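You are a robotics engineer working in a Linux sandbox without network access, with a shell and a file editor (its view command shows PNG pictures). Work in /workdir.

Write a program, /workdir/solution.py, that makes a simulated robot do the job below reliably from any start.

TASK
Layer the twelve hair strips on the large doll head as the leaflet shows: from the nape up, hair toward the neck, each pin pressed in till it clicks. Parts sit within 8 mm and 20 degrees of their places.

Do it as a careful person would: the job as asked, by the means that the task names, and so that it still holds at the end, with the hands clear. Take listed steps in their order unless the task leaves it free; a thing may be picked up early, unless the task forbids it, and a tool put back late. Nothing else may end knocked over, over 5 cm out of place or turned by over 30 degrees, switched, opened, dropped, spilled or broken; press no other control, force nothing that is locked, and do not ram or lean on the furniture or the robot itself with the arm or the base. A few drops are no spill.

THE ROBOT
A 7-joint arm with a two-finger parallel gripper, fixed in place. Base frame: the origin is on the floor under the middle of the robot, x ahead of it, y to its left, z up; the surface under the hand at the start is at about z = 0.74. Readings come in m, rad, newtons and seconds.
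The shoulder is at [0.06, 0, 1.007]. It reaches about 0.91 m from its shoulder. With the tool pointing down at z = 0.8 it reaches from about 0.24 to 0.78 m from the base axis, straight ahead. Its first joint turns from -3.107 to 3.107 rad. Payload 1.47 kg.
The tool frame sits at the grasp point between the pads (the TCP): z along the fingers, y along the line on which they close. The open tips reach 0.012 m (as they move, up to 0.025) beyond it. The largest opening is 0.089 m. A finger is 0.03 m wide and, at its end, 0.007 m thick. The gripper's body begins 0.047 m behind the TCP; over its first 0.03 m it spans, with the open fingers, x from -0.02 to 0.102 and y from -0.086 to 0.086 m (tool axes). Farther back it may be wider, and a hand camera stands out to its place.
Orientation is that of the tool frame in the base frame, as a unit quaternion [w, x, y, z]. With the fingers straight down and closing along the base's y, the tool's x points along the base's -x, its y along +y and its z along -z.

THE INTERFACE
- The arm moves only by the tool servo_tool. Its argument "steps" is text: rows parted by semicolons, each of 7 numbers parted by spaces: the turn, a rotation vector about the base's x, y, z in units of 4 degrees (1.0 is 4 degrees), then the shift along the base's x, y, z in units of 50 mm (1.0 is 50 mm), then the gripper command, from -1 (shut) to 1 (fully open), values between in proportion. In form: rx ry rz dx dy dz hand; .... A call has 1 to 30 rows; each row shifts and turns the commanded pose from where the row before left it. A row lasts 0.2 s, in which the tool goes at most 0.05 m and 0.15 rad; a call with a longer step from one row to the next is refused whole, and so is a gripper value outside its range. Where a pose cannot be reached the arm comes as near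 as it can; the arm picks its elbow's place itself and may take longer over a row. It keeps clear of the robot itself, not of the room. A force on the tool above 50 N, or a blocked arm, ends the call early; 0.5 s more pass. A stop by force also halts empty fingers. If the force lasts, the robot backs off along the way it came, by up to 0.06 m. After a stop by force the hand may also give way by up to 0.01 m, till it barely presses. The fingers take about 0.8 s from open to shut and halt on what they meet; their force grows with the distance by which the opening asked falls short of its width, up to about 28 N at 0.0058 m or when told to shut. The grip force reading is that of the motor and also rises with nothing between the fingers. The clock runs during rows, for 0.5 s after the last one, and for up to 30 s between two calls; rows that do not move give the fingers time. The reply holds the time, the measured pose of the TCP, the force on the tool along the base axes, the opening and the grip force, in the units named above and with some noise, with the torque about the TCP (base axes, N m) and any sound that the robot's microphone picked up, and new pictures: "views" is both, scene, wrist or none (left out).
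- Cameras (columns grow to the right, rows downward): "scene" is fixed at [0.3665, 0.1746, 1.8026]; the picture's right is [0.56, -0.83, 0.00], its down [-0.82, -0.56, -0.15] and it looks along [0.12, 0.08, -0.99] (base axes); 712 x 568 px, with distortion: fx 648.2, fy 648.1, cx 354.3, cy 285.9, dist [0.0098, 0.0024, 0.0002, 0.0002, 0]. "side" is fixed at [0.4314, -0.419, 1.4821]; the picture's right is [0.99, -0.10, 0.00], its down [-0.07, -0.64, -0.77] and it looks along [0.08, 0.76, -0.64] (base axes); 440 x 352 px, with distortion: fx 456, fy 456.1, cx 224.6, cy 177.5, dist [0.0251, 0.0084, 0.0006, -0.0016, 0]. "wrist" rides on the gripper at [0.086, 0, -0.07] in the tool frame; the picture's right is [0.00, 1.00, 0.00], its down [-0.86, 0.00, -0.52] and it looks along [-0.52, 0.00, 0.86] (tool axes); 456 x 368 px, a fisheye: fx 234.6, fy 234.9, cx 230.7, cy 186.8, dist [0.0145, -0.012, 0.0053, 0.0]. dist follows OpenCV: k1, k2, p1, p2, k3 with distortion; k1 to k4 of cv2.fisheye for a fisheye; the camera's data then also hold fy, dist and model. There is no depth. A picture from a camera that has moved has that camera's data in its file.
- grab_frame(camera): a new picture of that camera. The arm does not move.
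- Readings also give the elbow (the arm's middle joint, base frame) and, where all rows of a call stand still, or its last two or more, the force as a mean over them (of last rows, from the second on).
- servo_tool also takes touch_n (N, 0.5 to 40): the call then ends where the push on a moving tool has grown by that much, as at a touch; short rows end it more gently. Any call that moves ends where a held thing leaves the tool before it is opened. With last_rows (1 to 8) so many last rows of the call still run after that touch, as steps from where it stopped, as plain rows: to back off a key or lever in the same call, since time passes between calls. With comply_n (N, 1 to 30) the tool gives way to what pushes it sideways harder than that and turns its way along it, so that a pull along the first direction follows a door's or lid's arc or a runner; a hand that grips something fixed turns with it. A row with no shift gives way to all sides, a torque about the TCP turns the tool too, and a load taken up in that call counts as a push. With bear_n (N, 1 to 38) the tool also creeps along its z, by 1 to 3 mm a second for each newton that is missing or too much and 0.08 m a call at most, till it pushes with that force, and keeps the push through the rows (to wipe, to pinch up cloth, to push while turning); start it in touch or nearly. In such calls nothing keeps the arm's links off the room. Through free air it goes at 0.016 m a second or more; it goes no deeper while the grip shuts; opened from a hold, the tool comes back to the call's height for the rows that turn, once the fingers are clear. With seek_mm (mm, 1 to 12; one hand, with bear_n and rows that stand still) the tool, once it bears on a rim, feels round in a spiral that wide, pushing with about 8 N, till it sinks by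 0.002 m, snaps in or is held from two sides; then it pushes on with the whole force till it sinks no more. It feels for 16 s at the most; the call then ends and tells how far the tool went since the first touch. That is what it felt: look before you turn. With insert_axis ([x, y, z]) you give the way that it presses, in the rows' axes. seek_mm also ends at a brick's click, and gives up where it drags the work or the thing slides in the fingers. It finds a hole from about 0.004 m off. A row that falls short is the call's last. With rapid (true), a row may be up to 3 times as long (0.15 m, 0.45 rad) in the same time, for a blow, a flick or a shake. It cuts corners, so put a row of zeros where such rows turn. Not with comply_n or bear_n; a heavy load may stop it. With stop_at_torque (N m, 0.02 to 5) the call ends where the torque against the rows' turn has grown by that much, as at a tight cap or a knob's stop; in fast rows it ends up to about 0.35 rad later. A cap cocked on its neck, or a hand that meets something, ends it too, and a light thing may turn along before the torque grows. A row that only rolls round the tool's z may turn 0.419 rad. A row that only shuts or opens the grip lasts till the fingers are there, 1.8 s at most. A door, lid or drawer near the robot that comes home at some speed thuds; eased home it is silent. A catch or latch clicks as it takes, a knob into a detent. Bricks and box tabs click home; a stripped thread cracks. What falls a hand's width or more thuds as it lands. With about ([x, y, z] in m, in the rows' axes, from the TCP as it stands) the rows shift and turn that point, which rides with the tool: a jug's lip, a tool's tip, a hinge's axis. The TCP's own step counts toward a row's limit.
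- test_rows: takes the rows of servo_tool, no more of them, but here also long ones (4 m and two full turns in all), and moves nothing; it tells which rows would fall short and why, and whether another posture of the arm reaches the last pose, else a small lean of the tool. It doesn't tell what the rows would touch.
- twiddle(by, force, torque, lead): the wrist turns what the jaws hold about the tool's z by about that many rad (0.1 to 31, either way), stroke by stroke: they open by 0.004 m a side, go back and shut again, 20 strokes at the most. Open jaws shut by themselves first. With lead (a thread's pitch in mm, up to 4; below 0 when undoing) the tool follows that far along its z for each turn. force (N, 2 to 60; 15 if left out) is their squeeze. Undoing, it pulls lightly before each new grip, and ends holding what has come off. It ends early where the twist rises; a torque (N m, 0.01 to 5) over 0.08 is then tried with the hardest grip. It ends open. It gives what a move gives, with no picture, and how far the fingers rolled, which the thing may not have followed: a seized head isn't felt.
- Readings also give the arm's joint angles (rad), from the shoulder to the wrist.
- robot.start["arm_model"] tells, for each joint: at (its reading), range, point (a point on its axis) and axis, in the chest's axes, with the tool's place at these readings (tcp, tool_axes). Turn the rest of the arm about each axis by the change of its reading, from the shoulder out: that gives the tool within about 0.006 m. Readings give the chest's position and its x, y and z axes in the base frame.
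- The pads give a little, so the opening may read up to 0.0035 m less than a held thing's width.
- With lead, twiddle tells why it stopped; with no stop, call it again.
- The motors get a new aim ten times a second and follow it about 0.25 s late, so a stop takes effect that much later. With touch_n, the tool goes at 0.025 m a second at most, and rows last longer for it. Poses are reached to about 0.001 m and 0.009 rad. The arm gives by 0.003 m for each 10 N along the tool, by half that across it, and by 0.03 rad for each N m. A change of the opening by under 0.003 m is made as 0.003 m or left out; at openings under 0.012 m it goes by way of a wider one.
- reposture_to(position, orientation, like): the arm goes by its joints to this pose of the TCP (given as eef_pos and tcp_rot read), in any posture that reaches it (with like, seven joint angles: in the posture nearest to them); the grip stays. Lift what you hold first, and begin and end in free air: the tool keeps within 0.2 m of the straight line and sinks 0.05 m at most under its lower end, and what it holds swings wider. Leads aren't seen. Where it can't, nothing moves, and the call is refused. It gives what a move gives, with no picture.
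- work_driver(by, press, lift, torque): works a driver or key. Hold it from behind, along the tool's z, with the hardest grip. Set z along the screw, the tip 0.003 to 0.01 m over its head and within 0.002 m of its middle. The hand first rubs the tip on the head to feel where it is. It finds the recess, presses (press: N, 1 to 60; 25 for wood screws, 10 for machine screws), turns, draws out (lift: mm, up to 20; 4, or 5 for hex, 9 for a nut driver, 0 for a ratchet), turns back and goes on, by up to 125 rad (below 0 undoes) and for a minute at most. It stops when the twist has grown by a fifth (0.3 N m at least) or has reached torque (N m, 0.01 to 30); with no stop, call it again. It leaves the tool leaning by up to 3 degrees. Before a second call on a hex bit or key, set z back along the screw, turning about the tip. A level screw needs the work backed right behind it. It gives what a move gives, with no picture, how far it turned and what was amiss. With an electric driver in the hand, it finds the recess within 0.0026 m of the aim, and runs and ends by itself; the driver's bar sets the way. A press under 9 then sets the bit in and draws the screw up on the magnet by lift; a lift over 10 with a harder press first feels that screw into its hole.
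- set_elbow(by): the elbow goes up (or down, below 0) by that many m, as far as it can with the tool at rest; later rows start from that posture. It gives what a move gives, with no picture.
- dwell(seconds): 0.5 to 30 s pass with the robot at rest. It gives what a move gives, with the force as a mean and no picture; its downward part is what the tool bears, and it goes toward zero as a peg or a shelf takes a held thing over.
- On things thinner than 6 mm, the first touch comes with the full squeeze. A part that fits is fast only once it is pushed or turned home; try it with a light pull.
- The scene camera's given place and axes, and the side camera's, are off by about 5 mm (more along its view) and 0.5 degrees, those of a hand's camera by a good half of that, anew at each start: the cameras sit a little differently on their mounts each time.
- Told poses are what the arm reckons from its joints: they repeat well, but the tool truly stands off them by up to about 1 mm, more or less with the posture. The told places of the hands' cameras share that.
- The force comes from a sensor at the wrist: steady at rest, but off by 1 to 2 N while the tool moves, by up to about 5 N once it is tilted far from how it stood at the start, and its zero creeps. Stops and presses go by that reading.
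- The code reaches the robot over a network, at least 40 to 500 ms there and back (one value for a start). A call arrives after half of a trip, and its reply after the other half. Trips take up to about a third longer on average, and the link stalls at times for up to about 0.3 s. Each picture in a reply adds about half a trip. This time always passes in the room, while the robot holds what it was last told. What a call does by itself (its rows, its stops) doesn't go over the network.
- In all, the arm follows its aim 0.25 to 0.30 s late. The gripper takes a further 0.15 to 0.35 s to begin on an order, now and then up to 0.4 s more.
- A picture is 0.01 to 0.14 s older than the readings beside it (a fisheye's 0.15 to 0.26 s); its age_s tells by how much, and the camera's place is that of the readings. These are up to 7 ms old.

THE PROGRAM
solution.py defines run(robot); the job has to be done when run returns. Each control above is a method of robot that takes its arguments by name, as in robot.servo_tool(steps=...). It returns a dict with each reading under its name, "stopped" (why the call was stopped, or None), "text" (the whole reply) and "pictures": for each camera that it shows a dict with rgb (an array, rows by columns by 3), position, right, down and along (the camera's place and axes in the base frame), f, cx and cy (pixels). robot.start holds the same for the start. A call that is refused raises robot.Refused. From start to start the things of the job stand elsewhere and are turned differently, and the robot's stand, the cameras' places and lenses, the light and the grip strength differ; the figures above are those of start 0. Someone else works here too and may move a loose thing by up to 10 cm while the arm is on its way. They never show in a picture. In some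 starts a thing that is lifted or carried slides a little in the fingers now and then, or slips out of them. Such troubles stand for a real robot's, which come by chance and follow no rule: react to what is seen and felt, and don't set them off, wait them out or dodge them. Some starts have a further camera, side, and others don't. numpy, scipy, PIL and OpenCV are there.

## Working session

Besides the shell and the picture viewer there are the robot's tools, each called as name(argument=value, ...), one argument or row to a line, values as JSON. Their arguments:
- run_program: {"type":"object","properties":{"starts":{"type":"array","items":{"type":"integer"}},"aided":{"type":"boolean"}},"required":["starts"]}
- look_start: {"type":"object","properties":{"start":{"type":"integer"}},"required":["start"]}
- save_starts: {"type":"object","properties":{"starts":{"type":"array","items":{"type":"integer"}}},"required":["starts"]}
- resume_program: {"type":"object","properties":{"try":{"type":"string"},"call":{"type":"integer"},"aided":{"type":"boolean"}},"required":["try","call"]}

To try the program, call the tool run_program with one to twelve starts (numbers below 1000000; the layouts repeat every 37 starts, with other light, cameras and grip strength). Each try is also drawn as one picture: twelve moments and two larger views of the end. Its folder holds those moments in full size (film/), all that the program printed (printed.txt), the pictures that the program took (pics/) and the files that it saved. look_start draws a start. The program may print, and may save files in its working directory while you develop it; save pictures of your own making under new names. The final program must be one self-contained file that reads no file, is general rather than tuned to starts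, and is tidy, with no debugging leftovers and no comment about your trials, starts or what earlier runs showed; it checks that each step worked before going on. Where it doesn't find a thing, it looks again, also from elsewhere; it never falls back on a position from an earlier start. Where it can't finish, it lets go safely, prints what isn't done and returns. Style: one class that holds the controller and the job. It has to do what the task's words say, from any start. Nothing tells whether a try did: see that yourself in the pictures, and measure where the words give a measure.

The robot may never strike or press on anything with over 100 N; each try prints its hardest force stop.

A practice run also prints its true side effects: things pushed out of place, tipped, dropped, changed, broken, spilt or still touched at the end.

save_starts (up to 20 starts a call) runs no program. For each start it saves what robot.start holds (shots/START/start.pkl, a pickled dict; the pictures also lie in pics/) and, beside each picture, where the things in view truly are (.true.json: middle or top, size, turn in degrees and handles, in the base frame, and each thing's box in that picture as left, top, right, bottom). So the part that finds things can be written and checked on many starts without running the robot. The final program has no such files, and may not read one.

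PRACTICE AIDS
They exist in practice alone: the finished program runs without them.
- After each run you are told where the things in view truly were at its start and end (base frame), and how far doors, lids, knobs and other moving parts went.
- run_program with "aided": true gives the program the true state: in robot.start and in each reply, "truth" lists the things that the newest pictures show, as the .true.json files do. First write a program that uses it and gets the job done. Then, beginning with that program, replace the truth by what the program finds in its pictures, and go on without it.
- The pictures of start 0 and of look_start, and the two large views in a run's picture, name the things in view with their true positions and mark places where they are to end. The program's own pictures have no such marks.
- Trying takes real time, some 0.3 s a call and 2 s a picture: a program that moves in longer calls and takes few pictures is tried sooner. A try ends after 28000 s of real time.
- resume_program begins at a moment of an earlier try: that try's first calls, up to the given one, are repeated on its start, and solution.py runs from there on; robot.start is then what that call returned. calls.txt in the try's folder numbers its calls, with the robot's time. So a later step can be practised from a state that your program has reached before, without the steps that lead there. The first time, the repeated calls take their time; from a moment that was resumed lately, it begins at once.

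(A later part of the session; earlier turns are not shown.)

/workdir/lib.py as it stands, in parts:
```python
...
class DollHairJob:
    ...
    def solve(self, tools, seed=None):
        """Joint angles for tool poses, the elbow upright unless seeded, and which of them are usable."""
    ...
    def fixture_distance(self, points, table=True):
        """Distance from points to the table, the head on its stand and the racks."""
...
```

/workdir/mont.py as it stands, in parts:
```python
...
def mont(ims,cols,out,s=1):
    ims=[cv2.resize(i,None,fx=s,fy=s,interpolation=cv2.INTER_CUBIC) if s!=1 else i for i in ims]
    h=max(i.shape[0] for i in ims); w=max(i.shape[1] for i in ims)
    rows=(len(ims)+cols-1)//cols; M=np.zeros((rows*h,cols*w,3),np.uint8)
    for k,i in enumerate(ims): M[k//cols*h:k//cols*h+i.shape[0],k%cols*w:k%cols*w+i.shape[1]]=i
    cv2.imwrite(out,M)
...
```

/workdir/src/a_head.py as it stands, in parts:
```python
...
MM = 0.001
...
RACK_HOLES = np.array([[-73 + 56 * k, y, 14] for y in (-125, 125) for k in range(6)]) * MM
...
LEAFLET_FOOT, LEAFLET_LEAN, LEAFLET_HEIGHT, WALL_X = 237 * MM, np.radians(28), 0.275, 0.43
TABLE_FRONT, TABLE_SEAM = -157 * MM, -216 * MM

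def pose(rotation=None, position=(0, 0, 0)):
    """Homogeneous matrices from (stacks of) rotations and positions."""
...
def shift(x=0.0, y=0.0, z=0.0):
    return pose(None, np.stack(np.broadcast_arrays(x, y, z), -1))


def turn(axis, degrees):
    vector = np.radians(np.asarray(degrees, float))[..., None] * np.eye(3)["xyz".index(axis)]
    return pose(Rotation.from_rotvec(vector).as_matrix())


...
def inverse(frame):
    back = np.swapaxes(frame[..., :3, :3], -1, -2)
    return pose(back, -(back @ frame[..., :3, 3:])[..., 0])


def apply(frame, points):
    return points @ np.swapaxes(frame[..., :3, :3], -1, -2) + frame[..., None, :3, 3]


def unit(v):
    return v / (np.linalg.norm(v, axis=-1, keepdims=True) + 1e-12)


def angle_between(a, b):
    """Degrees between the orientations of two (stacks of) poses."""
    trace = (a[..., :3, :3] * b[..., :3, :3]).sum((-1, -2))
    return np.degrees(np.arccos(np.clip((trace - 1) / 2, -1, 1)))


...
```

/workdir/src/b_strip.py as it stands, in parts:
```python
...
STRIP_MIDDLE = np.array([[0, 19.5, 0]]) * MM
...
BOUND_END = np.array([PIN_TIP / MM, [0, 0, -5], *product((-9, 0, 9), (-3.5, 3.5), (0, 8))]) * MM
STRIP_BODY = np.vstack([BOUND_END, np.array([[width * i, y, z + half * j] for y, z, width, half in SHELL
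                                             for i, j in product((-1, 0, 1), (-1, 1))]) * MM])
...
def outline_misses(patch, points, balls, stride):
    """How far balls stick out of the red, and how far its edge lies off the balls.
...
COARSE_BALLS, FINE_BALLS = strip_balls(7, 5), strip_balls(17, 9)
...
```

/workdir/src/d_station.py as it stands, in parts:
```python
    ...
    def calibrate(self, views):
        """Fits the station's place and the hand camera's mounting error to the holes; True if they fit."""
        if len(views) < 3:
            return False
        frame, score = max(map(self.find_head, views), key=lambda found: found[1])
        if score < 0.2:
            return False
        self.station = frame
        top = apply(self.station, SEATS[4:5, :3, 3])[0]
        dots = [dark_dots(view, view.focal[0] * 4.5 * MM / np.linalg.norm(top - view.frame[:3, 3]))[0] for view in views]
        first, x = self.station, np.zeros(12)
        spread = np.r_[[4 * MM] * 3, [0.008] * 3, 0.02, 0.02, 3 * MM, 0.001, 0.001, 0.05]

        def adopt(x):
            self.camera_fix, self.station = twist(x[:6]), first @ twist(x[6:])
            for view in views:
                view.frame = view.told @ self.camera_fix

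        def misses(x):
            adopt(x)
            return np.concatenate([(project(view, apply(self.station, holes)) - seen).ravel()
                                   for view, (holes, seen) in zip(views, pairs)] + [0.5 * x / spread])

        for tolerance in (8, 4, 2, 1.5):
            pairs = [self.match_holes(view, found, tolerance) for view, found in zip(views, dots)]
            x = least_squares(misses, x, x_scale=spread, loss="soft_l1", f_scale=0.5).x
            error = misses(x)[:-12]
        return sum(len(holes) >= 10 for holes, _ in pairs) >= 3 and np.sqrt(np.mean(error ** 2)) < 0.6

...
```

```bash
cd /workdir && cat src/e_strips.py src/f_plan.py src/dev.py src/x3.py dv.py
```

```text
    # ---------------------------------------------------------------- seeing strips

    def cover_depth(self, eye, lines):
        """How far along each line, as a multiple of it, the fixture first blocks the view from the eye."""
        start, ways = apply(inverse(self.station), eye[None])[0], lines @ self.station[:3, :3]
        depth = np.full(lines.shape[:-1], 9.0)
        for mirror in ([1, 1, 1], [1, -1, 1]):
            origin, way = start * mirror, ways * mirror + 1e-9
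            for box in FIXTURE_BOXES:
                low, high = (box[:, 0] - origin) / way, (box[:, 1] - origin) / way
                enter, leave = np.minimum(low, high).max(-1), np.maximum(low, high).min(-1)
                depth = np.where((enter < leave) & (enter > 0), np.minimum(depth, enter), depth)
            square = (way ** 2).sum(-1)
            for ball in FIXTURE_BALLS[:-1]:
                nearest = way @ (ball[:3] - origin) / square
                inside = nearest ** 2 - (((ball[:3] - origin) ** 2).sum() - ball[3] ** 2) / square
                depth = np.where((inside > 0) & (nearest > 0), np.minimum(depth, nearest - np.sqrt(np.abs(inside))), depth)
        return depth

    def patch(self, view, centre, others=()):
        """The red shape round a point, as a camera aimed straight at it would see it."""
        eye = view.frame[:3, 3]
        reach, along = np.linalg.norm(centre - eye), unit(centre - eye)
        right = unit(np.cross(view.frame[:3, 1], along))
        axes = np.array([right, np.cross(along, right), along])
        grid = (np.arange(PATCH) - (PATCH - 1) / 2) * PATCH_PIXEL
        lines = np.dstack([*np.meshgrid(grid, grid), np.full((PATCH, PATCH), reach)]) @ axes
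        pixels = project(view, eye + lines).astype(np.float32)
        blind = cv2.remap(view.hidden, pixels, None, cv2.INTER_NEAREST, borderValue=1)
        for other in others:
            local = (apply(other, COARSE_BALLS[:, :3]) - eye) @ axes.T
            if local[:, 2].min() > 0.02:
                spots = local[:, :2] / local[:, 2:] * reach / PATCH_PIXEL + (PATCH - 1) / 2
                hull = cv2.convexHull(np.round(spots).astype(np.int32))
                cv2.fillConvexPoly(blind, hull, 1)
                cv2.polylines(blind, [hull], True, 1, int(11 * MM * reach / local[:, 2].min() / PATCH_PIXEL))
        cover = np.kron(self.cover_depth(eye, lines[1::3, 1::3]), np.ones((3, 3))) * reach
        cover = cv2.erode(np.where(blind > 0, 0, cover), np.ones((7, 7)))
        red = cv2.GaussianBlur(cv2.remap(view.red, pixels, None, cv2.INTER_CUBIC), (0, 0), 0.8) > RED
        red = (red & (blind == 0) & (cover > reach - 0.05)).astype(np.uint8)
        red = cv2.morphologyEx(red, cv2.MORPH_CLOSE, cv2.getStructuringElement(cv2.MORPH_ELLIPSE, (9, 9)))
        shapes = [c for c in cv2.findContours(red, cv2.RETR_EXTERNAL, cv2.CHAIN_APPROX_NONE)[0]
                  if cv2.contourArea(c) > 150 and cv2.pointPolygonTest(c, (PATCH / 2, PATCH / 2), True) > -36]
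        red = cv2.drawContours(np.zeros_like(red), shapes, -1, 1, -1)
        distance = cv2.distanceTransform(1 - red, cv2.DIST_L2, 5) - cv2.distanceTransform(red, cv2.DIST_L2, 5)
        distance = cv2.GaussianBlur(np.clip(distance - 0.5 * np.sign(distance), -60, 60), (0, 0), 0.8) * PATCH_PIXEL
        slope = unit(np.dstack(np.gradient(distance)[::-1]))
        edge = np.concatenate([c[::3, 0] for c in shapes] + [np.zeros((0, 2), int)])
        edge = (edge + 0.5 * slope[edge[:, 1], edge[:, 0]] - (PATCH - 1) / 2) * PATCH_PIXEL
        return SimpleNamespace(eye=eye, reach=reach, axes=axes, cover=cover, distance=distance, slope=slope, edge=edge,
                               weight=min(1.0, 0.15 / reach) ** 2)

    def fit_poses(self, frames, patches, balls, stride, softness):
        """Moves each strip pose to fit the patches; gives the poses and how badly they fit."""
        each = np.arange(len(frames))[:, None]
        for soft in softness:
            points, middles = apply(frames, balls[:, :3]), apply(frames, STRIP_MIDDLE)
            terms = []
            for patch in patches:
                misses, weights, ball, ways = outline_misses(patch, points, balls, stride)
                terms.append((misses + 0.2 * MM, weights * patch.weight, points[each, ball], ways))
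            misses, weights, places, ways = (np.concatenate(part, 1) for part in zip(*terms))
            misses = np.maximum(misses, 0)
            cost = (weights * np.log1p((np.minimum(misses, 8 * MM) / MM) ** 2)).sum(1) / sum(p.weight for p in patches)
            weights = weights * np.where(misses > 0, 1, 0.02) / (1 + (misses / soft) ** 2)
            rows = np.dstack([ways, np.cross(places - middles, ways) / 0.02])
            normal = np.swapaxes(rows * weights[..., None], 1, 2)
            steps = -np.linalg.solve(normal @ rows + 0.3 * np.eye(6), normal @ misses[..., None])[..., 0]
            steps *= np.minimum(1.3, 6 * MM / (np.linalg.norm(steps, axis=1, keepdims=True) + 1e-9))
            spins = Rotation.from_rotvec(steps[:, 3:] / 0.02).as_matrix()
            frames = pose(spins, middles[:, 0] + steps[:, :3]) @ pose(None, -middles[:, 0]) @ frames
        return frames, cost

    def fit_strip(self, views, centre, others=(), guess=None):
        """The pose of the strip near a point, searched afresh unless guessed, and its misfit; None without one."""
        patches = [patch for patch in (self.patch(view, centre, others) for view in views)
                   if len(patch.edge) > 15 and (patch.cover > patch.reach - 0.01)[60:120, 60:120].mean() > 0.35]
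        if len(patches) < min(2, len(views)):
            return None, np.inf
        if guess is None:
            lying = np.array([turn("z", yaw) @ turn("y", roll) @ turn("x", -12 * (roll == 0)) @ shift(0, -0.021, -0.005)
                              for yaw in range(0, 360, 45) for roll in (0, 60, -60, 180)])
            frames, costs = self.fit_poses(pose(None, centre) @ lying, patches, COARSE_BALLS, 3,
                                           np.linspace(6, 2, 16) * MM)
            frames = frames[np.argsort(costs)]
            frames = frames[~np.triu(angle_between(frames[:, None], frames[None]) < 12, 1).any(0)][:4]
        else:
            frames = guess[None]
        frames, costs = self.fit_poses(frames, patches, FINE_BALLS, 1, np.linspace(2.5, 1, 12) * MM)
        self.dbg = frames, costs, len(patches)
        return frames[costs.argmin()], costs.min()

    def find_strips(self, views):
        """Poses of the strips that lie round the head."""
        x, y, z = np.meshgrid(np.arange(-186, 246, 3), np.arange(-330, 331, 3), (5, 12, 19), indexing="ij")
        cells = apply(self.station, np.stack([x, y, z], -1).reshape(-1, 3) * MM)
        votes, looks = np.zeros(len(cells)), np.zeros(len(cells))
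        for view in views:
            eye, pixels = view.frame[:3, 3], project(view, cells)
            seen = (sample(view.hidden, pixels) == 0) & (self.cover_depth(eye, cells - eye) > 1)
            seen &= ~self.behind_head(eye, cells, 16 * MM if self.seated else 2 * MM)
            looks += seen
            votes += seen & (sample(view.red, pixels) > RED)
        filled = (votes >= np.maximum(1, 0.7 * looks)) * np.minimum(votes / 2, 1)
        found = []
        for _ in range(24):
            mass = cv2.GaussianBlur(filled.reshape(x.shape).sum(2), (0, 0), 3)
            if mass.max() < 0.25:
                break
            peak = cells.reshape(x.shape + (3,))[np.unravel_index(mass.argmax(), mass.shape)][1]
            near = np.linalg.norm((cells - peak)[:, :2], axis=1) < 0.028
            frame, misfit = self.fit_strip(views, np.average(cells[near], 0, filled[near]), found)
            filled[np.linalg.norm((cells - peak)[:, :2], axis=1) < 0.015] = 0
            if frame is not None:
                filled[cKDTree(apply(frame, COARSE_BALLS[:, :3])[:, :2]).query(cells[:, :2], distance_upper_bound=0.012)[0] < 1] = 0
                found.append(frame)
                self.dbgs.append((mass.max(), self.dbg))
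        return found

    # ---------------------------------------------------------------- planning

    def effort(self, stages, strips, costs):
        """Adds to the costs how tight and awkward the stages (tool poses, openings) are; infinite if impossible.

        The arm has to reach the first stage and the last."""
        costs, spare = np.array(costs, float), np.full(len(costs), 1.0)
        for tools, opening in stages:
            alive = np.isfinite(costs) & (spare > 0)
            fingers, hand = self.hand_clearance(tools[alive], np.broadcast_to(opening, costs.shape)[alive], strips)
            spare[alive] = np.min([spare[alive], fingers - 1.2 * MM, (hand - 3 * MM) / 3], 0)
        costs += np.where(spare > 0, 2.5 * np.clip(1 - spare / (3 * MM), 0, 1) ** 2, np.inf)
        for tools, _ in (stages[0], stages[-1]):
            alive = np.isfinite(costs)
            if alive.any():
                joints, usable = self.solve(tools[alive])
                strain = 0.4 * joints[:, 2] ** 2 + 2 * np.maximum(0.75 - joints[:, 3], 0)
                costs[alive] += np.where(usable & (self.arm_clearance(joints) > 0), strain, np.inf)
        return costs

    def seat_pose(self, hole, height=0.0):
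        return self.station @ SEATS[hole] @ shift(z=SEAT_HEIGHT + height)

    def seating_costs(self, hole):
        """What it takes to press a pin into this hole with each of the pinning grasps."""
        stages = [(self.seat_pose(hole, height) @ PINNING.tool, opening)
                  for height, opening in ((0, 18 * MM), (0, 25 * MM), (22 * MM, 25 * MM))]
        return self.effort(stages, self.other_strips(), PINNING.cost)

    @staticmethod
    def lift(frames):
        """The first move with a strip: along its pin if it stands on it, as the pin may be in a hole; else up."""
        return pose(None, 14 * MM * np.where(frames[..., 2:3, 2] > 0.9, frames[..., :3, 2], [0, 0, 1]))

    def picking_costs(self, frames, grasps, costs, strips):
        """What it takes to pick strips up with these grasps, and the opening to come with."""
        tools, best = frames @ grasps.tool, []
        for gap, reluctance in ((10 * MM, 0), (6 * MM, 0.6)):
            opening = grasps.width + gap
            stages = [(tools, opening), (tools, grasps.width), (self.lift(frames) @ tools, grasps.width),
                      (tools @ shift(z=-HOVER / 2), opening), (tools @ shift(z=-HOVER), opening)]
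            best.append(self.effort(stages, strips, costs + reluctance))
        return np.minimum(*best), grasps.width + np.where(best[0] <= best[1], 10 * MM, 6 * MM)

    def best_pick(self, strip, grasps, costs):
        """The easiest of these grasps that the hand can come to, or None."""
        order = np.argsort(costs, kind="stable")
        order = order[np.isfinite(costs[order]) & ((strip.frame @ grasps.tool[order])[:, 2, 2] < -0.3)]
        best = None
        for first in range(0, len(order), 250):
            some = order[first:first + 250]
            if best and best.cost < costs[some[0]]:
                break
            totals, openings = self.picking_costs(strip.frame, grasps[some], costs[some], self.other_strips(strip))
            for k in np.argsort(totals)[:4]:
                hover = strip.frame @ grasps.tool[some[k]] @ shift(z=-HOVER)
                if totals[k] < (best.cost if best else np.inf) and self.way_out(hover, self.solve(hover[None])[0][0], openings[k]):
                    best = SimpleNamespace(strip=strip, grasp=grasps[some[k]], opening=openings[k], cost=totals[k])
        return best

    def free_places(self, hole, strip):
        """Level frames on the table at which a lying strip could be picked up for this hole, the best first."""
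        if self.places is None:
            x, y, yaw = np.array(list(product(range(-120, 215, 15), range(-195, 226, 15), range(0, 360, 30)))).T
            places = self.station @ shift(x * MM, y * MM) @ turn("z", yaw) @ shift(y=-19 * MM)
            body = apply(places @ LYING, STRIP_BODY[[0, 2, 5, 10, 13, -1, -6, -13, -18, -31, -36]])
            body[..., 2] = self.station[2, 3] + 12 * MM
            flat = apply(inverse(self.station), body)
            room = np.minimum(self.room_distance(body, table=False), flat[..., 0] - TABLE_FRONT - 15 * MM)
            room = np.minimum(room, flat[..., 1] - TABLE_SEAM).min(1)
            self.places = places[room > 8 * MM], np.maximum(30 * MM - room[room > 8 * MM], 0) / (10 * MM)
        places, costs = self.places
        others = self.other_strips(strip)
        room = self.strips_distance(apply(places @ LYING, STRIP_BODY[::4]), others).min(1)
        costs = np.where(room > 12 * MM, costs + np.maximum(35 * MM - room, 0) / (10 * MM), np.inf)
        seating = self.seating_costs(hole)
        grasp = PINNING[np.full(len(places), seating.argmin())]
        costs = self.picking_costs(places @ LYING, grasp, costs, others)[0]
        order = np.argsort(costs)[:np.isfinite(costs).sum()]
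        return places[order], costs[order]

    def best_put(self, grasp, places, costs, strips):
        """The tool pose at which to let go of a strip held in this grasp, or None."""
        tools = places @ laying(grasp.tool[None], grasp.width[None])[0]
        stages = [(tools, grasp.width + RELEASE), (tools @ shift(z=-HOVER), grasp.width + RELEASE)]
        costs = self.effort(stages, strips, costs)
        return tools[costs.argmin()] if np.isfinite(costs).any() else None


import pickle, time, os
np.set_printoptions(precision=4, suppress=True, linewidth=170)
class Dev(DollHairJob):
    def __init__(s, robot):
        s.log=[]; s.tag=''; s.clock=0
        super().__init__(robot)
    def note(s, reply):
        super().note(reply); s.clock=reply.get('clock',s.clock); s.reply=reply
        if s.stopped: print('   [stopped %.1f] %s'%(s.clock,s.stopped[:110]),s.force)
    def look(s, camera='wrist'):
        v=super().look(camera); v.tag=s.tag; v.clock=s.clock; s.log.append(v); return v
    def swing(s, joints, target=None):
        ok=super().swing(joints,target)
        if not ok or np.abs(s.joints-joints).max()>0.35: print('   [swing %.1f]'%s.clock,ok,joints.round(2),s.joints)
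        return ok
    def go(s,target):
        ok=super().go(target)
        if not ok: print('   [go failed %.1f]'%s.clock,target[:3,3],s.tool[:3,3],s.joints)
        return ok
    def save(s):
        pickle.dump(dict(views=[{k:x for k,x in vars(v).items() if k not in ('red','hidden')} for v in s.log],station=s.station,fix=s.camera_fix),open('log.pkl','wb'))

def run(robot):
    st=pickle.load(open('/workdir/shots/1/start.pkl','rb'))
    r=robot.dwell(seconds=0.5); st.update({k:v for k,v in r.items() if k!='pictures'})
    real=robot.start; robot.start=st
    j=Dev(robot); j.opening=0.0
    j.station=shift(0.4322,0.3588,0.74)@turn('z',45)
    S=j.station@SEATS[1]
    print('tool in seat',(inverse(S)@j.tool).round(4),j.force,j.width)
    j.set_opening(0.04); j.move(j.aim@shift(z=-0.012),rest=2)
    def tool(Y,z,w,pitch=0):
        # finger's rear corner at strip (0,Y,z)
        return S@shift(0,Y*MM,z*MM)@hand_down(-90,pitch)@shift(15*MM,0,-fingertip(w))
    for Y,z in [(2,1),(3.5,1),(4.5,1),(5.5,1),(7,1),(9,1),(11,1),(13,1),(15,1),(18,1),(21,1),(25,1),(29,1),(33,0),(38,-1),(44,-1),(52,-1),(57,-1),(62,-1),(66,-1),(69,-1),(71,-1),(73,-1),(75,-1),(3,6),(3,7.5),(3,9),(35,8),(35,9.5),(35,11),(35,12.5)]:
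        j.move(tool(Y,z,0.024),rest=1,touch_n=5); j.set_opening(0.0); j.move(j.aim,rest=1)
        print('Y',Y,'z',z,'w',j.width,j.force,j.reply['grip_force'],(apply(inverse(S)@j.tool,np.array([[-0.015,0,fingertip(0.024)]]))[0]*1e3).round(1))
        j.set_opening(0.04)
    j.move(tool(0,25,0.0)); j.set_opening(0.0)
    for Y,p in [(0,0),(3,0),(6,0),(9,0),(12,0),(15,0),(18,0),(22,0),(26,0),(30,0),(50,0),(54,0),(58,0),(62,0),(66,0),(69,0),(72,0),(74,0)]:
        j.move(tool(Y,14,0.0,p),rest=2); f0=j.force
        j.move(tool(Y,1,0.0,p),step=0.0008,touch_n=1.5); stop=j.stopped
        print('Y',Y,bool(stop),(j.force-f0).round(1),(apply(inverse(S)@j.tool,np.array([[-0.015,0,fingertip(0.0)]]))[0]*1e3).round(1))
        j.move(tool(Y,14,0.0,p))
    j.move(tool(0,60,0.0))
    j.look(); j.save()
import pickle, sys, cv2, numpy as np, json
from lib import *
from mont import mont
np.set_printoptions(precision=4, suppress=True, linewidth=170)
def loadlog(run):
    L=pickle.load(open(f'runs/{run}/log.pkl','rb')); L['views']=[SimpleNamespace(**v) for v in L['views']]
    for v in L['views']:
        if v.fisheye: v.red=redness(v); v.hidden=DollHairJob.hidden(v)
    return L
def offline(start,L=None):
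    st=pickle.load(open(f'shots/{start%37}/start.pkl','rb'))
    j=DollHairJob(SimpleNamespace(start=st))
    if L: j.station=L['station']; j.camera_fix=L['fix']
    return j
def bgr(v,g=1.0): return np.ascontiguousarray((255*(v.rgb[...,::-1]/255.)**g).astype(np.uint8))
def dots(im,px,col=(0,255,0),s=1,r=2):
    for p in np.reshape(px,(-1,2)):
        if np.abs(p).max()<1e4: cv2.circle(im,tuple(np.round(((p+0.5)*s-0.5)*16).astype(int).tolist()),int(r*16),col,1,cv2.LINE_AA,4)
def zoom(v,c,half=0.036,n=300,g=0.7):
    a=unit(np.asarray(c)-v.frame[:3,3]); r=unit(np.cross(a,[0,0,1])); d=np.cross(a,r)
    t=np.linspace(-half,half,n); P=np.asarray(c)+t[None,:,None]*r+t[:,None,None]*d
    uv=project(v,P).astype(np.float32)
    im=cv2.remap(bgr(v,g),uv[...,0],uv[...,1],cv2.INTER_CUBIC)
    def pr(Q):
        q=np.asarray(Q)-v.frame[:3,3]; q=q*(np.linalg.norm(np.asarray(c)-v.frame[:3,3])/(q@a))[...,None]
        return np.stack([q@r,q@d],-1)/half*(n-1)/2+(n-1)/2
    return im,pr
def label(im,t): cv2.putText(im,t,(3,14),0,0.45,(255,0,0),1,cv2.LINE_AA); return im

def overlay(v,frame,balls=None,half=0.034,n=220,g=0.7,centre=None):
    balls=FINE_BALLS if balls is None else balls
    c=apply(frame,STRIP_MIDDLE)[0] if centre is None else centre
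    im,pr=zoom(v,c,half,n,g); P=apply(frame,balls[:,:3]); m=np.zeros((n,n),np.uint8); L=np.linalg.norm(c-v.frame[:3,3])
    for p,q,r in zip(pr(P),P,balls[:,3]): cv2.circle(m,tuple(np.round(p*16).astype(int).tolist()),int(16*r*L/np.linalg.norm(q-v.frame[:3,3])/half*(n-1)/2),1,-1,8,4)
    cv2.drawContours(im,cv2.findContours(m,cv2.RETR_EXTERNAL,cv2.CHAIN_APPROX_NONE)[0],-1,(0,255,0),1)
    a,b=pr(apply(frame,np.array([[0,0,0],[0,0,-10.3]])*MM)); dots(im,[a,b],(255,0,0),r=1.5)
    return im
def describe(frame):
    c=apply(frame,STRIP_MIDDLE)[0]
    return '[%.1f %.1f %.1f] yaw %.1f tilt %.1f'%(*(c*1e3),np.degrees(np.arctan2(frame[1,0],frame[0,0]))+180,np.degrees(np.arccos(frame[2,2])))
def truth(start):
    T=[]
    import glob
    for f in glob.glob(f'shots/{start%37}/pics/*.true.json'):
        for t in json.load(open(f))['things']:
            if 'strip' in t['name'] and not any(np.allclose(t['centre'],u['centre']) for u in T): T.append(t)
    return T
def versus(frame,T):
    c=apply(frame,np.array([[0,19.5,0.5]])*MM)[0]; t=min(T,key=lambda t:np.linalg.norm(c-t['centre']))
    yaw=np.degrees(np.arctan2(frame[1,0],frame[0,0]))+180
    return (c-t['centre'])*1e3,(yaw-t['yaw']+180)%360-180,np.degrees(np.arccos(frame[2,2]))-t['tilt'],t['tilt']
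```

```bash
cd /workdir && cat src/x1.py src/x2.py && cat lay.py t14.py t16.py t17.py mont.py && ls runs && cat start0/pics/000_scene.json | head -40
```

```text
def run(robot):
    j=Dev(robot)
    t=time.process_time()
    print('found',j.locate_station(), j.station[:3,3], np.degrees(np.arctan2(j.station[1,0],j.station[0,0])))
    j.tag='survey'
    views=j.survey(SURVEY)
    print('views',len(views),j.clock,time.process_time()-t)
    print('calib',j.calibrate(views), j.station[:3,3], np.degrees(np.arctan2(j.station[1,0],j.station[0,0])))
    print(j.camera_fix[:3,3]*1000, Rotation.from_matrix(j.camera_fix[:3,:3]).as_rotvec(degrees=True))
    j.save()

def run(robot):
    j=Dev(robot)
    j.locate_station()
    j.tag='survey'
    views=j.survey(SURVEY)
    print('calib',j.calibrate(views), j.station[:3,3], np.degrees(np.arctan2(j.station[1,0],j.station[0,0])))
    P=[(0.482,0.411,0.751),(0.498,0.495,0.751),(0.199,0.583,0.748),(0.106,0.582,0.748),(0.231,0.514,0.744)] if j.station[1,3]>0 else [(0.05,-0.489,0.751),(0.194,-0.481,0.751),(0.335,-0.491,0.744)]
    for n,p in enumerate(P):
        j.tag='s%d'%n; p=np.array(p)
        for yaw,pitch in ((0,0),(60,15),(120,15),(180,0),(-120,15),(-60,15),(0,50),(90,-25),(-90,-25)):
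            opts=np.array(list(product((0,-20,20),(0,-10,10,-20,20),(0.11,0.13,0.15,0.18),(10,20,32))))
            opts=opts[np.argsort(np.abs(opts)@[0.3,0.5,400,0.1],kind='stable')]
            tools=np.array([j.facing(p,d,j.station@hand_down(yaw+dy,pitch+dp),r) for dy,dp,d,r in opts])
            ok=(j.travel_clearance(tools)>0.025)&~np.array([j.behind_head((t@CAMERA)[:3,3],p[None],0.03)[0] for t in tools])
            tools=tools[ok][:40]
            if not len(tools): continue
            tools=tools[j.solve(tools)[1]]
            if any(j.go(t) for t in tools[:2]): j.look()
    j.save()
from dv import *
import glob
heads=pickle.load(open('heads.pkl','rb')); out={}
ref={'cracked eye':(-8.8,-338.2),'leaflet':(337.6,0)}
for s in range(37):
    h=heads[s]; yaw=round(h[1]/45)*45; S=shift(h[2],h[3],0.74)@turn('z',yaw); got=[]
    for ss in (s,s+37):
      for f in glob.glob(f'shots/{ss}/pics/*.true.json'):
        for t in json.load(open(f))['things']:
            if t['name'] in ref: got.append(np.array(t['centre'][:2])-S[:2,:2]@np.array(ref[t['name']])*1e-3)
    got=[g for g in got if np.linalg.norm(g-S[:2,3])<0.03]
    j=offline(s); T=truth(s)
    old=np.mean(got,0) if got else None
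    v=make_view(j.robot.start['pictures']['scene']); m=(redness(v)>0.19).astype(np.uint8); n,lab,stt,cen=cv2.connectedComponentsWithStats(m)
    cen=cen[(stt[:,4]>150)&(stt[:,4]<1100)]; A=[];B=[]
    for t in T:
        if t['tilt']>19: continue
        c=(pose(None,t['centre'])@turn('z',t['yaw']+180)@turn('x',-t['tilt']*(t['tilt']>10))@shift(0,0.0025,0.006))[:3,3]; p=project(v,c); k=np.linalg.norm(cen-p,axis=1).argmin()
        if np.linalg.norm(cen[k]-p)<16: A.append(c);B.append(cen[k])
    A=np.array(A);B=np.array(B); told=v.frame.copy()
    def f(x):
        v.frame=told@twist(x[:6]); G=shift(x[6],x[7])@S
        return np.r_[(project(v,A)-B).ravel(),x[:3]/0.006,x[3:6]/0.009,(3*(project(v,apply(G,SEATS[:,:3,3]))[ok]-seen)).ravel()]
    dd=dark_dots(v,3)[0]; best=None
    for dx in np.arange(-30,31,2)*MM:
        for dy in np.arange(-30,31,2)*MM:
            miss,near=cKDTree(dd).query(project(v,apply(shift(dx,dy)@S,SEATS[:,:3,3]))) if False else (np.linalg.norm(project(v,apply(shift(dx,dy)@S,SEATS[:,:3,3]))[:,None]-dd,axis=2).min(1),None)
            sc=np.minimum(miss,3).sum()
            if best is None or sc<best[0]: best=(sc,dx,dy)
    D=np.linalg.norm(project(v,apply(shift(*best[1:])@S,SEATS[:,:3,3]))[:,None]-dd,axis=2); ok=D.min(1)<2.5; seen=dd[D.argmin(1)][ok]
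    x=least_squares(f,np.r_[np.zeros(6),best[1:]],x_scale=0.005,loss='soft_l1').x; S=shift(x[6],x[7])@S
    print('   ',len(A),ok.sum(),x[6:]*1e3,None if old is None else (old-S[:2,3])*1e3)
    got=[1]
    def cands(t):
        c=np.cos(np.radians(t['tilt'])); sn=np.sin(np.radians(t['tilt'])); ext=(t['foot_top_z'][1]-t['foot_top_z'][0])*1e3
        ph=np.radians(np.arange(0,360,2)); up=np.c_[sn*np.cos(ph),sn*np.sin(ph),np.full(len(ph),c)]
        e=np.abs(np.abs(up)@[28,46,21]-ext); up=up[e<max(e.min()+0.3,1.0)]
        if t['tilt']==18 and abs(t['centre'][2]-0.744)<0.0011: up=np.array([[0,-sn,c]])
        # x axis has the told yaw
        b=-np.arcsin(up[:,0]); a=np.arctan2(up[:,1],up[:,2])
        return pose(None,t['centre'])@turn('z',t['yaw']+180)@turn('y',np.degrees(b))@turn('x',np.degrees(a))@shift(0,-0.0195,-0.0003)
    C=[cands(t) for t in T]
    def score(S):
        j.station=S; tot=0; fr=[]
        for F in C:
            d=j.fixture_distance(apply(F,STRIP_BODY)); n=len(BOUND_END)
            e=np.minimum(np.abs(d[:,2:].min(1).clip(None,0)),0.004)*2+np.minimum(np.abs(d[:,:n].min(1)),0.003)+np.minimum(np.abs(d[:,n:].min(1)),0.004)
            tot+=e.min(); fr.append((F[e.argmin()],e.min()))
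        return tot,fr
    if not got:
        opts=[(score(shift(dx,dy)@S)[0]+0.05*np.hypot(dx,dy),dx,dy) for dx in np.arange(-12,13,2)*MM for dy in np.arange(-12,13,2)*MM]
        _,dx,dy=min(opts); S=shift(dx,dy)@S
    tot,fr=score(S); out[s]=dict(station=S,strips=[f for f,_ in fr],T=T)
    print(s,len(got),len(T),'r %.2f'%np.hypot(S[0,3]-0.06,S[1,3]),[(t['tilt'],round(e*1e3)) for t,(_,e) in zip(T,fr) if e>0.0035])
pickle.dump(out,open('lay.pkl','wb'))
from dv import *
import time
for run in sys.argv[1:]:
    st=int(run.split('start')[1]); L=loadlog(run); j=offline(st,L); V=[v for v in L['views'] if v.tag=='survey']; T=truth(st); j.dbgs=[]
    t=time.time(); F=j.find_strips(V); print(run,len(F),len(T),time.time()-t)
    for f,(m,(fr,c,n)) in zip(F,j.dbgs):
        d,dy,dt,tl=versus(f,T); print('  mass %.2f n%d'%(m,n),d.round(1),'dyaw %.1f dtilt %.1f tilt %d'%(dy,dt,tl),c.round(0),angle_between(fr,f).round(0),(apply(inverse(j.station)@f,STRIP_MIDDLE)[0]*1e3).round(0))
from dv import *
import time
lay=pickle.load(open('lay.pkl','rb'))
def lean(g): return np.degrees(np.arctan2(-g.tool[1,2],-g.tool[2,2]))
for s in map(int,sys.argv[1:]):
    t0=time.time(); j=offline(s); j.station=lay[s]['station']; j.loose=[SimpleNamespace(frame=f,t=t) for f,t in zip(lay[s]['strips'],lay[s]['T'])]; out=[]
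    for k in range(12):
        seat=j.seating_costs(k)
        for att in range(5):
            plans=[p for p in (j.best_pick(st,PINNING,seat) for st in j.loose) if p]
            if plans:
                p=min(plans,key=lambda p:p.cost); out.append('%d:%.0f/%.1f'%(k,lean(p.grasp),p.cost)); j.loose=[x for x in j.loose if x is not p.strip]; j.seated.append(k); break
            plans=[p for p in (j.best_pick(st,CARRYING,CARRYING.cost) for st in j.loose) if p]
            if not plans: break
            p=min(plans,key=lambda p:p.cost)
            places,costs=j.free_places(k,p.strip); tool=j.best_put(p.grasp,places[:300],costs[:300],j.other_strips(p.strip))
            if tool is None: out.append('NOPUT'); break
            F=tool@inverse(p.grasp.tool); tilt=np.degrees(np.arccos(F[2,2]))
            out.append('\n     (T%d %s sk%.0f c%.1f op%.0f ->%.0f n%d)'%(p.strip.t['tilt'],p.grasp.name,p.grasp.skew,p.cost,p.opening/MM-p.grasp.width/MM,tilt,len(places)))
            c=apply(F,STRIP_MIDDLE)[0]; yaw=np.degrees(np.arctan2(-F[0,1],F[1,1])); base=shift(c[0],c[1],0.74)@turn('z',yaw)@shift(y=-0.019)
            if tilt<25: p.strip.frame=base@LYING; p.strip.t=dict(tilt=18)
            else:
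                R=turn('y',-74.5*np.sign(F[2,0]))@turn('x',6); R=shift(z=-apply(R,STRIP_BODY)[:,2].min())@R; p.strip.frame=base@R; p.strip.t=dict(tilt=74)
        if len(j.seated)<=k:
            out.append('\n   FAIL '+str([(x.t['tilt'],(apply(inverse(j.station)@x.frame,STRIP_MIDDLE)[0]*1e3).round().tolist(),round(float(np.hypot(x.frame[0,3]-0.06,x.frame[1,3])),2)) for x in j.loose])); break
    print('L%d %.0fs'%(s,time.time()-t0),' '.join(out),flush=True)
from dv import *
import time
lay=pickle.load(open('lay.pkl','rb')); res={}
for s in range(int(sys.argv[1]),37,2):
    j=offline(s); j.station=lay[s]['station']; j.seated=list(range(9))
    for n,(f,t) in enumerate(zip(lay[s]['strips'],lay[s]['T'])):
        st=SimpleNamespace(frame=f); j.loose=[st]
        p=j.best_pick(st,PINNING,PINNING.cost)
        if p is None or p.cost>3: p=j.best_pick(st,CARRYING,CARRYING.cost)
        res[s,n]=None if p is None else (p.grasp.name,p.grasp.skew,p.cost)
        if p is None or p.grasp.skew>14 or p.grasp.name=='faces':
            F=inverse(j.station)@f
            print(s,n,'tilt',t['tilt'],(apply(F,STRIP_MIDDLE)[0]*1e3).round(),'hair %.0f'%np.degrees(np.arctan2(F[1,1],F[0,1])),'up',F[2,:2].round(2),'r %.2f'%np.hypot(f[0,3]-0.06,f[1,3]),res[s,n] and '%s %d %.1f'%res[s,n],flush=True)
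pickle.dump(res,open('res%s.pkl'%sys.argv[1],'wb'))
import sys,cv2,numpy as np
def mont(ims,cols,out,s=1):
    ims=[cv2.resize(i,None,fx=s,fy=s,interpolation=cv2.INTER_CUBIC) if s!=1 else i for i in ims]
    h=max(i.shape[0] for i in ims); w=max(i.shape[1] for i in ims)
    rows=(len(ims)+cols-1)//cols; M=np.zeros((rows*h,cols*w,3),np.uint8)
    for k,i in enumerate(ims): M[k//cols*h:k//cols*h+i.shape[0],k%cols*w:k%cols*w+i.shape[1]]=i
    cv2.imwrite(out,M)
if __name__=='__main__':
    mont([cv2.imread(f) for f in sys.argv[4:]],int(sys.argv[2]),sys.argv[1],float(sys.argv[3]))
002_start1
004_start1
005_start1
006_start1
007_start27
007_start8
008_start27
008_start8
009_start1
{"position": [0.3665, 0.1746, 1.8026], "right": [0.5624, -0.8269, 0.0], "down": [-0.8177, -0.5562, -0.1484], "along": [0.1227, 0.0834, -0.9889], "f": 648.2, "cx": 354.3, "cy": 285.9, "fy": 648.1, "dist": [0.0098, 0.0024, 0.0002, 0.0002, 0], "model": "radial", "age_s": 0.093}
```

View /workdir/start0/pics/000_scene.png

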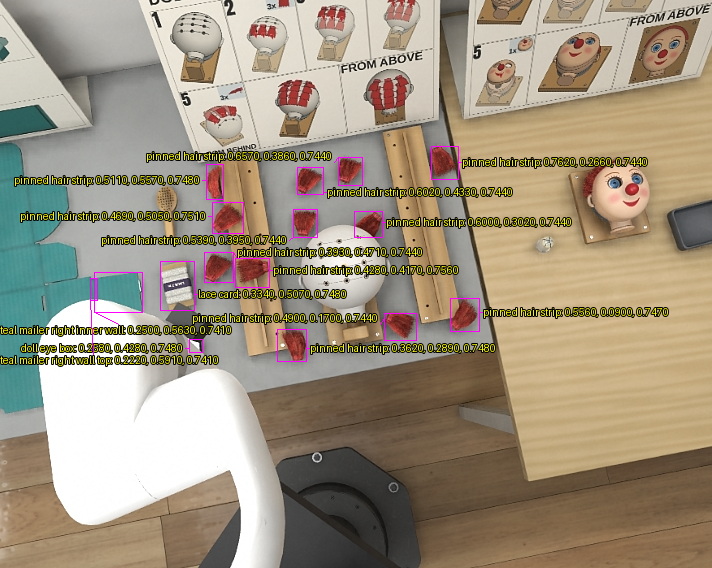

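View /workdir/start0/pics/000_side.png

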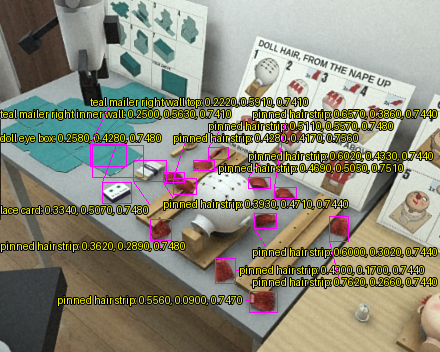

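```bash
cd /workdir && (OMP_NUM_THREADS=1 python t17.py 0 > o1.txt 2>&1 &) ; python - <<'E'
import re
p='src/e_strips.py'; s=open(p).read()
s=s.replace('''        depth = np.full(lines.shape[:-1], 9.0)
''','''        depth = np.minimum(start[2] / np.maximum(-ways[..., 2], 1e-6), 9.0)
''')
old=s[s.index('    def fit_poses'):s.index('    def find_strips')]
new='''    def support_misses(self, frames):
        """How far strips reach into the fixture, and how far their two ends float above it, like outline_misses."""
        points, each = apply(frames, STRIP_BODY), np.arange(len(frames))[:, None]
        probes = self.fixture_distance(points + np.r_[np.zeros((1, 3)), MM * np.eye(3)][:, None, None])
        gaps, normals = probes[0], unit(np.moveaxis(probes[1:] - probes[0], 0, -1))
        pin = apply(inverse(self.station), points[:, 1])
        sunk = (np.linalg.norm(pin[:, None] - RACK_HOLES, axis=2).min(1) < 6 * MM) | (pin[:, 0] < TABLE_FRONT + 3 * MM)
        gaps[sunk | (np.abs(pin[:, 1] - TABLE_SEAM) < 7 * MM), :2] = 1.0
        ends = np.c_[gaps[:, :len(BOUND_END)].argmin(1), gaps[:, len(BOUND_END):].argmin(1) + len(BOUND_END)]
        misses = np.hstack([-gaps, gaps[each, ends]])
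        weights = np.broadcast_to(np.r_[20, np.full(len(STRIP_BODY) - 1, 8), 20, 12], misses.shape) * (misses > -0.3 * MM)
        return misses, weights, np.hstack([points, points[each, ends]]), np.hstack([-normals, normals[each, ends]])

    def fit_poses(self, frames, patches, balls, stride, softness):
        """Moves each strip pose to fit the patches and to rest on something; gives the poses and how badly they fit."""
        each, evidence = np.arange(len(frames))[:, None], sum(patch.weight for patch in patches)
        for soft in softness:
            points, middles = apply(frames, balls[:, :3]), apply(frames, STRIP_MIDDLE)
            terms = [self.support_misses(frames)]
            for patch in patches:
                misses, weights, ball, ways = outline_misses(patch, points, balls, stride)
                terms.append((misses + 0.2 * MM, weights * patch.weight / evidence, points[each, ball], ways))
            misses, weights, places, ways = (np.concatenate(part, 1) for part in zip(*terms))
            misses = np.maximum(misses, 0)
            cost = (weights * np.log1p((np.minimum(misses, 8 * MM) / MM) ** 2)).sum(1)
            weights = weights * np.where(misses > 0, 1, 0.02) / (1 + (misses / soft) ** 2)
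            rows = np.dstack([ways, np.cross(places - middles, ways) / 0.02])
            normal = np.swapaxes(rows * weights[..., None], 1, 2)
            steps = -np.linalg.solve(normal @ rows + 0.2 * np.eye(6), normal @ misses[..., None])[..., 0]
            steps *= np.minimum(1.3, 6 * MM / (np.linalg.norm(steps, axis=1, keepdims=True) + 1e-9))
            spins = Rotation.from_rotvec(steps[:, 3:] / 0.02).as_matrix()
            frames = pose(spins, middles[:, 0] + steps[:, :3]) @ pose(None, -middles[:, 0]) @ frames
        return frames, cost

    def fit_strip(self, views, centre, others=(), guess=None):
        """The pose of the strip near a point, searched afresh unless guessed, and its misfit; None without one."""
        patches = [patch for patch in (self.patch(view, centre, others) for view in views)
                   if len(patch.edge) > 15 and (patch.cover > patch.reach - 0.01)[60:120, 60:120].mean() > 0.35]
        if len(patches) < min(2, len(views)):
            return None, np.inf
        if guess is None:
            lying = np.array([turn("z", yaw) @ turn("y", roll) @ turn("x", -12 * (roll == 0)) @ shift(0, -0.021, -0.005)
                              for yaw in range(0, 360, 45) for roll in (0, 60, -60, 180)])
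            frames, costs = self.fit_poses(pose(None, centre) @ lying, patches, COARSE_BALLS, 3,
                                           np.linspace(6, 2, 16) * MM)
            frames = frames[np.argsort(costs)]
            frames = frames[~np.triu(angle_between(frames[:, None], frames[None]) < 12, 1).any(0)][:4]
        else:
            frames = guess[None]
        frames, costs = self.fit_poses(frames, patches, FINE_BALLS, 1, np.linspace(2.5, 1, 12) * MM)
        self.dbg = frames, costs, len(patches)
        return frames[costs.argmin()], costs.min()

'''
open(p,'w').write(s.replace(old,new))
p='src/a_head.py'; s=open(p).read()
s=s.replace("TABLE_FRONT, TABLE_SEAM = -157 * MM, -216 * MM","TABLE_FRONT, TABLE_SEAM = -157 * MM, -224 * MM")
open(p,'w').write(s)
p='src/f_plan.py'; s=open(p).read()
s=s.replace("flat[..., 1] - TABLE_SEAM)","flat[..., 1] - TABLE_SEAM - 8 * MM)")
open(p,'w').write(s)
p='src/d_station.py'; s=open(p).read()
s=s.replace("0.02, 0.02, 3 * MM, 0.001","0.02, 0.02, 0.7 * MM, 0.001")
open(p,'w').write(s)
E
sleep 8; ./mk.sh; OMP_NUM_THREADS=1 python t14.py 008_start8 008_start27
```

```text
008_start8 12 12 8.766018152236938
  mass 2.65 n4 [ 0.1 -0.  -1.9] dyaw 0.8 dtilt 4.9 tilt 2 [ 31.  65.  65. 109.] [  0. 134. 135. 154.] [193. -94.  11.]
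  mass 2.60 n5 [0.2 1.6 0.4] dyaw -1.4 dtilt 1.0 tilt 171 [39. 58. 68. 88.] [  0. 178. 176. 146.] [ -27. -207.   12.]
  mass 2.59 n4 [-0.8  0.3 -1.3] dyaw 1.3 dtilt 0.7 tilt 18 [ 23.  68.  80. 124.] [  0. 158. 179. 137.] [114.   6.   4.]
  mass 2.57 n5 [-0.6  0.5 -2. ] dyaw -1.3 dtilt 0.3 tilt 18 [25. 72. 85. 85.] [  0.  32. 166. 166.] [176.  -8.   4.]
  mass 2.55 n5 [-0.3  0.9  0.8] dyaw -0.6 dtilt -1.7 tilt 2 [ 27.  32. 137. 135.] [  0. 150. 176. 144.] [-69. -98.  10.]
  mass 2.46 n5 [-0.6  0.7 -0.8] dyaw 0.7 dtilt 0.4 tilt 2 [ 32.  59. 137. 160.] [  0. 170. 177. 166.] [  69. -101.   11.]
  mass 2.44 n5 [-1.2 -1.6  1.4] dyaw -1.6 dtilt -0.6 tilt 18 [28. 75. 81. 96.] [  0. 106.  90. 173.] [-86. 215.   4.]
  mass 2.44 n5 [-0.5  0.8 -2. ] dyaw -0.2 dtilt 0.2 tilt 18 [ 25.  94. 120. 122.] [  0. 180. 176. 179.] [184.  66.   4.]
  mass 2.36 n4 [-1.5 -0.9  0.4] dyaw 0.3 dtilt -0.3 tilt 18 [ 33.  95.  77. 104.] [  0. 152. 177. 180.] [ -9. 202.   4.]
  mass 2.36 n4 [-0.9  0.7 -0.9] dyaw 0.2 dtilt -0.3 tilt 18 [ 31. 109. 170. 111.] [  0. 179. 138. 180.] [  97. -218.    4.]
  mass 2.22 n3 [ 0.4 -0.9 -3.2] dyaw -1.0 dtilt -1.5 tilt 18 [34. 38. 43. 71.] [  0. 179. 178. 142.] [219. 201.   3.]
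  mass 2.13 n4 [1.3 0.5 1.1] dyaw -0.6 dtilt -1.5 tilt 2 [ 15.  72. 110.  79.] [  0. 165.  97. 177.] [-102. -169.   10.]
008_start27 12 12 7.885310649871826
  mass 2.70 n4 [ 1.1  1.5 -0.4] dyaw 1.3 dtilt -1.1 tilt 18 [ 33.  40.  98. 105.] [  0.  13. 159. 180.] [198.  51.   4.]
  mass 2.62 n4 [0.2 0.3 0.3] dyaw -1.2 dtilt -0.8 tilt 18 [ 32.  58.  74. 115.] [  0. 148. 178. 139.] [126.  11.   4.]
  mass 2.61 n4 [-0.   0.5  0. ] dyaw 1.7 dtilt -0.1 tilt 18 [26. 68. 68. 71.] [  0. 149. 149. 154.] [112. -57.   4.]
  mass 2.58 n2 [0.3 1.  1. ] dyaw -1.5 dtilt -1.1 tilt 18 [ 25.  56. 105. 101.] [  0. 176. 155. 140.] [55. 71.  4.]
  mass 2.47 n5 [-2.4  1.8  2.5] dyaw -1.2 dtilt -0.7 tilt 18 [ 35.  75. 109. 139.] [  0. 167. 177. 173.] [-106.  -71.    4.]
  mass 2.44 n5 [ 0.2  2.1 -0.3] dyaw 2.4 dtilt 3.0 tilt 47 [ 31.  74.  31. 107.] [  0. 167.   0. 176.] [125. 104.   8.]
  mass 2.43 n4 [ 1.3  1.  -0.6] dyaw 0.8 dtilt 0.1 tilt 18 [ 29. 139. 109. 139.] [  0. 176. 180. 180.] [200. -27.   4.]
  mass 2.20 n4 [-1.5  2.4  1.6] dyaw -0.0 dtilt 0.7 tilt 47 [18. 86. 76. 97.] [  0. 177. 166. 161.] [-86.  91.   7.]
  mass 2.16 n3 [ 1.6  3.1 -0.4] dyaw 0.0 dtilt -0.1 tilt 18 [ 29.  72.  93. 147.] [  0. 179. 174. 111.] [199. 211.   4.]
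  mass 2.09 n5 [-2.6  0.2  1.3] dyaw 1.4 dtilt -0.3 tilt 2 [ 30. 114. 145. 157.] [  0. 172.  86. 174.] [ -47. -178.   11.]
  mass 1.81 n4 [ 0.4  2.7 -0.5] dyaw 0.5 dtilt 0.3 tilt 47 [ 27.  75.  96. 106.] [  0. 175. 151. 174.] [124. 196.   7.]
  mass 1.13 n5 [ 0.  -0.8  0.1] dyaw 1.6 dtilt -2.0 tilt 74 [ 37.  71. 156. 134.] [  0. 173. 179.  96.] [  37. -196.   10.]
```

```bash
cd /workdir && ls runs/006_start1 runs/006_start1/pics && cat runs/006_start1/printed.txt | head -40; cat o1.txt
```

```text
runs/006_start1:
calls.txt
film
film.png
log.pkl
pics
printed.txt
solution.py

runs/006_start1/pics:
000_scene.json
000_scene.png
000_side.json
000_side.png
000_wrist.json
000_wrist.png
018_wrist.json
018_wrist.png
021_wrist.json
021_wrist.png
024_wrist.json
024_wrist.png
027_wrist.json
027_wrist.png
032_wrist.json
032_wrist.png
034_wrist.json
034_wrist.png
047_wrist.json
047_wrist.png
1.0
[[-0.7286 -0.6428 -0.2367  0.2286]
 [-0.6113  0.766  -0.1986  0.4613]
 [ 0.309   0.     -0.9511  0.7786]
 [ 0.      0.      0.      1.    ]]
[1.176, 0.333, -0.024, 1.695, 0.145, 1.403, -2.735]
0.0005 [-0.14 -0.07  0.11 -0.16 -0.05  0.05]
0.0005 [-0.64  0.03  0.11 -0.16 -0.05  0.05]
0.0005 [-0.24  0.43  0.01 -0.16 -0.05  0.05]
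-0.0002 [-0.14  0.43  0.11 -0.16 -0.05  0.05]
-0.0002 [ 0.06  0.43  0.11 -0.16 -0.05  0.05]
0.002 [ 0.06 -0.07  0.01 -0.12 -0.16  0.06]
0.005 [-0.34  0.43  0.01 -0.16 -0.05  0.05]
-0.005 [ 0.36 -0.17 -0.09 -0.12 -0.16  0.06]
0.01 [-0.14 -0.07  0.21 -0.16 -0.05  0.05]
-0.01 [ 0.36 -0.17 -0.19 -0.13 -0.17 -0.05]
0 [-0.14  0.03 -0.29 -0.16 -0.05  0.05]
0 [-0.14  0.03 -0.29 -0.16 -0.05  0.05]
pre None [ 0.16  0.37 -0.12 -0.16 -0.05  0.05] w 0.028 0.0 F [-0.4, -0.3, 0.4] None []
at None [-0.14 -0.37 -0.19 -0.16 -0.05  0.05] w 0.028 0.0 F [0.3, 0.0, 0.1] None []
shut None [-0.04 -0.37 -0.19 -0.16 -0.05  0.05] w 0.0179 28.1 F [0.3, 0.1, 0.2] [0.24, 0.01, 0.12] []
shut None [-0.04 -0.37 -0.09 -0.16 -0.05  0.05] w 0.0179 27.8 F [0.2, -0.1, 0.1] [0.23, 0.01, 0.13] []
lift None [ 0.36 -0.37  0.01 -0.16 -0.05  0.05] w 0.0179 28.3 F [0.1, 0.1, 0.0] None []
rp None [ 0.25 -0.28 -0.05 -0.08 -0.02  0.06] w 0.0179 27.6 F [0.0, 0.5, 0.1] None []
[0.712, -0.384, 0.047, 2.566, 0.07, 0.475, -0.089]
near None [ 0.13 -0.08  0.13 -0.14  0.05  0.21] w 0.0179 28.7 F [-0.1, 0.4, 0.1] None []
touch stopped in row 13: the force on the tool changed by as much as was asked; the commanded pose now lies on the row's line, as far along as the tool got [ 0.68  1.    0.63 -0.08 -0.02  0.06] w 0.0179 28.1 F [0.7, 1.4, 0.9] None []
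[ 0.19 -1.32  3.81]
push None [ 0.25  0.47  1.42 -0.08 -0.02  0.06] w 0.0179 27.8 F [1.5, 2.5, 1.9] [1.17, 2.17, 1.79] []
[ 0.12 -1.09  3.82] [ 0.6865 -2.931   0.4689]
push None [ 0.32  0.43  1.6  -0.08 -0.02  0.06] w 0.0179 27.8 F [0.9, 1.7, 3.3] [0.84, 1.65, 3.3] []
[ 0.04 -1.2   2.97] [ 0.5574 -3.1082  2.0848]
push None [ 0.09  0.3   2.38 -0.08 -0.02  0.06] w 0.0179 28.2 F [-0.1, 0.8, 4.6] [0.1, 0.84, 4.42] []
[ 0.11 -1.34  2.78] [ 0.5174 -2.666   3.5884]
push None [-0.04  0.06  2.86 -0.08 -0.02  0.06] w 0.0179 27.9 F [-0.3, 0.6, 5.3] [-0.37, 0.48, 5.36] []
[ 0.04 -1.34  2.33] [ 0.6003 -2.5897  4.6936]
push None [-0.37 -0.27  3.45 -0.08 -0.02  0.06] w 0.0179 27.7 F [-0.9, -0.1, 6.1] [-0.91, 0.01, 6.15] []
[ 0.04 -1.2   2.07] [ 0.6561 -2.3304  5.7262]
push None [-0.5  -0.51  4.33 -0.15  0.07  0.17] w 0.0179 27.9 F [-3.1, -1.5, 8.5] [-3.16, -1.45, 8.39] []
[-0.02 -1.33  1.99] [ 1.2376 -1.0701  8.9333]
4 8 tilt 53 [  20. -185.    9.] hair 153 up [0.8  0.03] r 0.54 None
6 0 tilt 65 [ 44. 193.  10.] hair -63 up [0.9  0.06] r 0.56 faces 28 11.1
6 5 tilt 18 [56. 85.  4.] hair -51 up [ 0.   -0.31] r 0.57 end 28 5.9
10 4 tilt 18 [-31.  93.   4.] hair -179 up [ 0.   -0.31] r 0.46 None
```

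```bash
cd /workdir && python - <<'E'
import cv2
from mont import mont
ims=[cv2.imread(f'runs/006_start1/pics/{n}_wrist.png') for n in ('018','021','024','027','032','034')]
mont([ (255*(i[120:330,130:330]/255.)**0.7).astype('uint8') for i in ims],3,'v/a.png',2.2)
E
```

```text
(no output)
```

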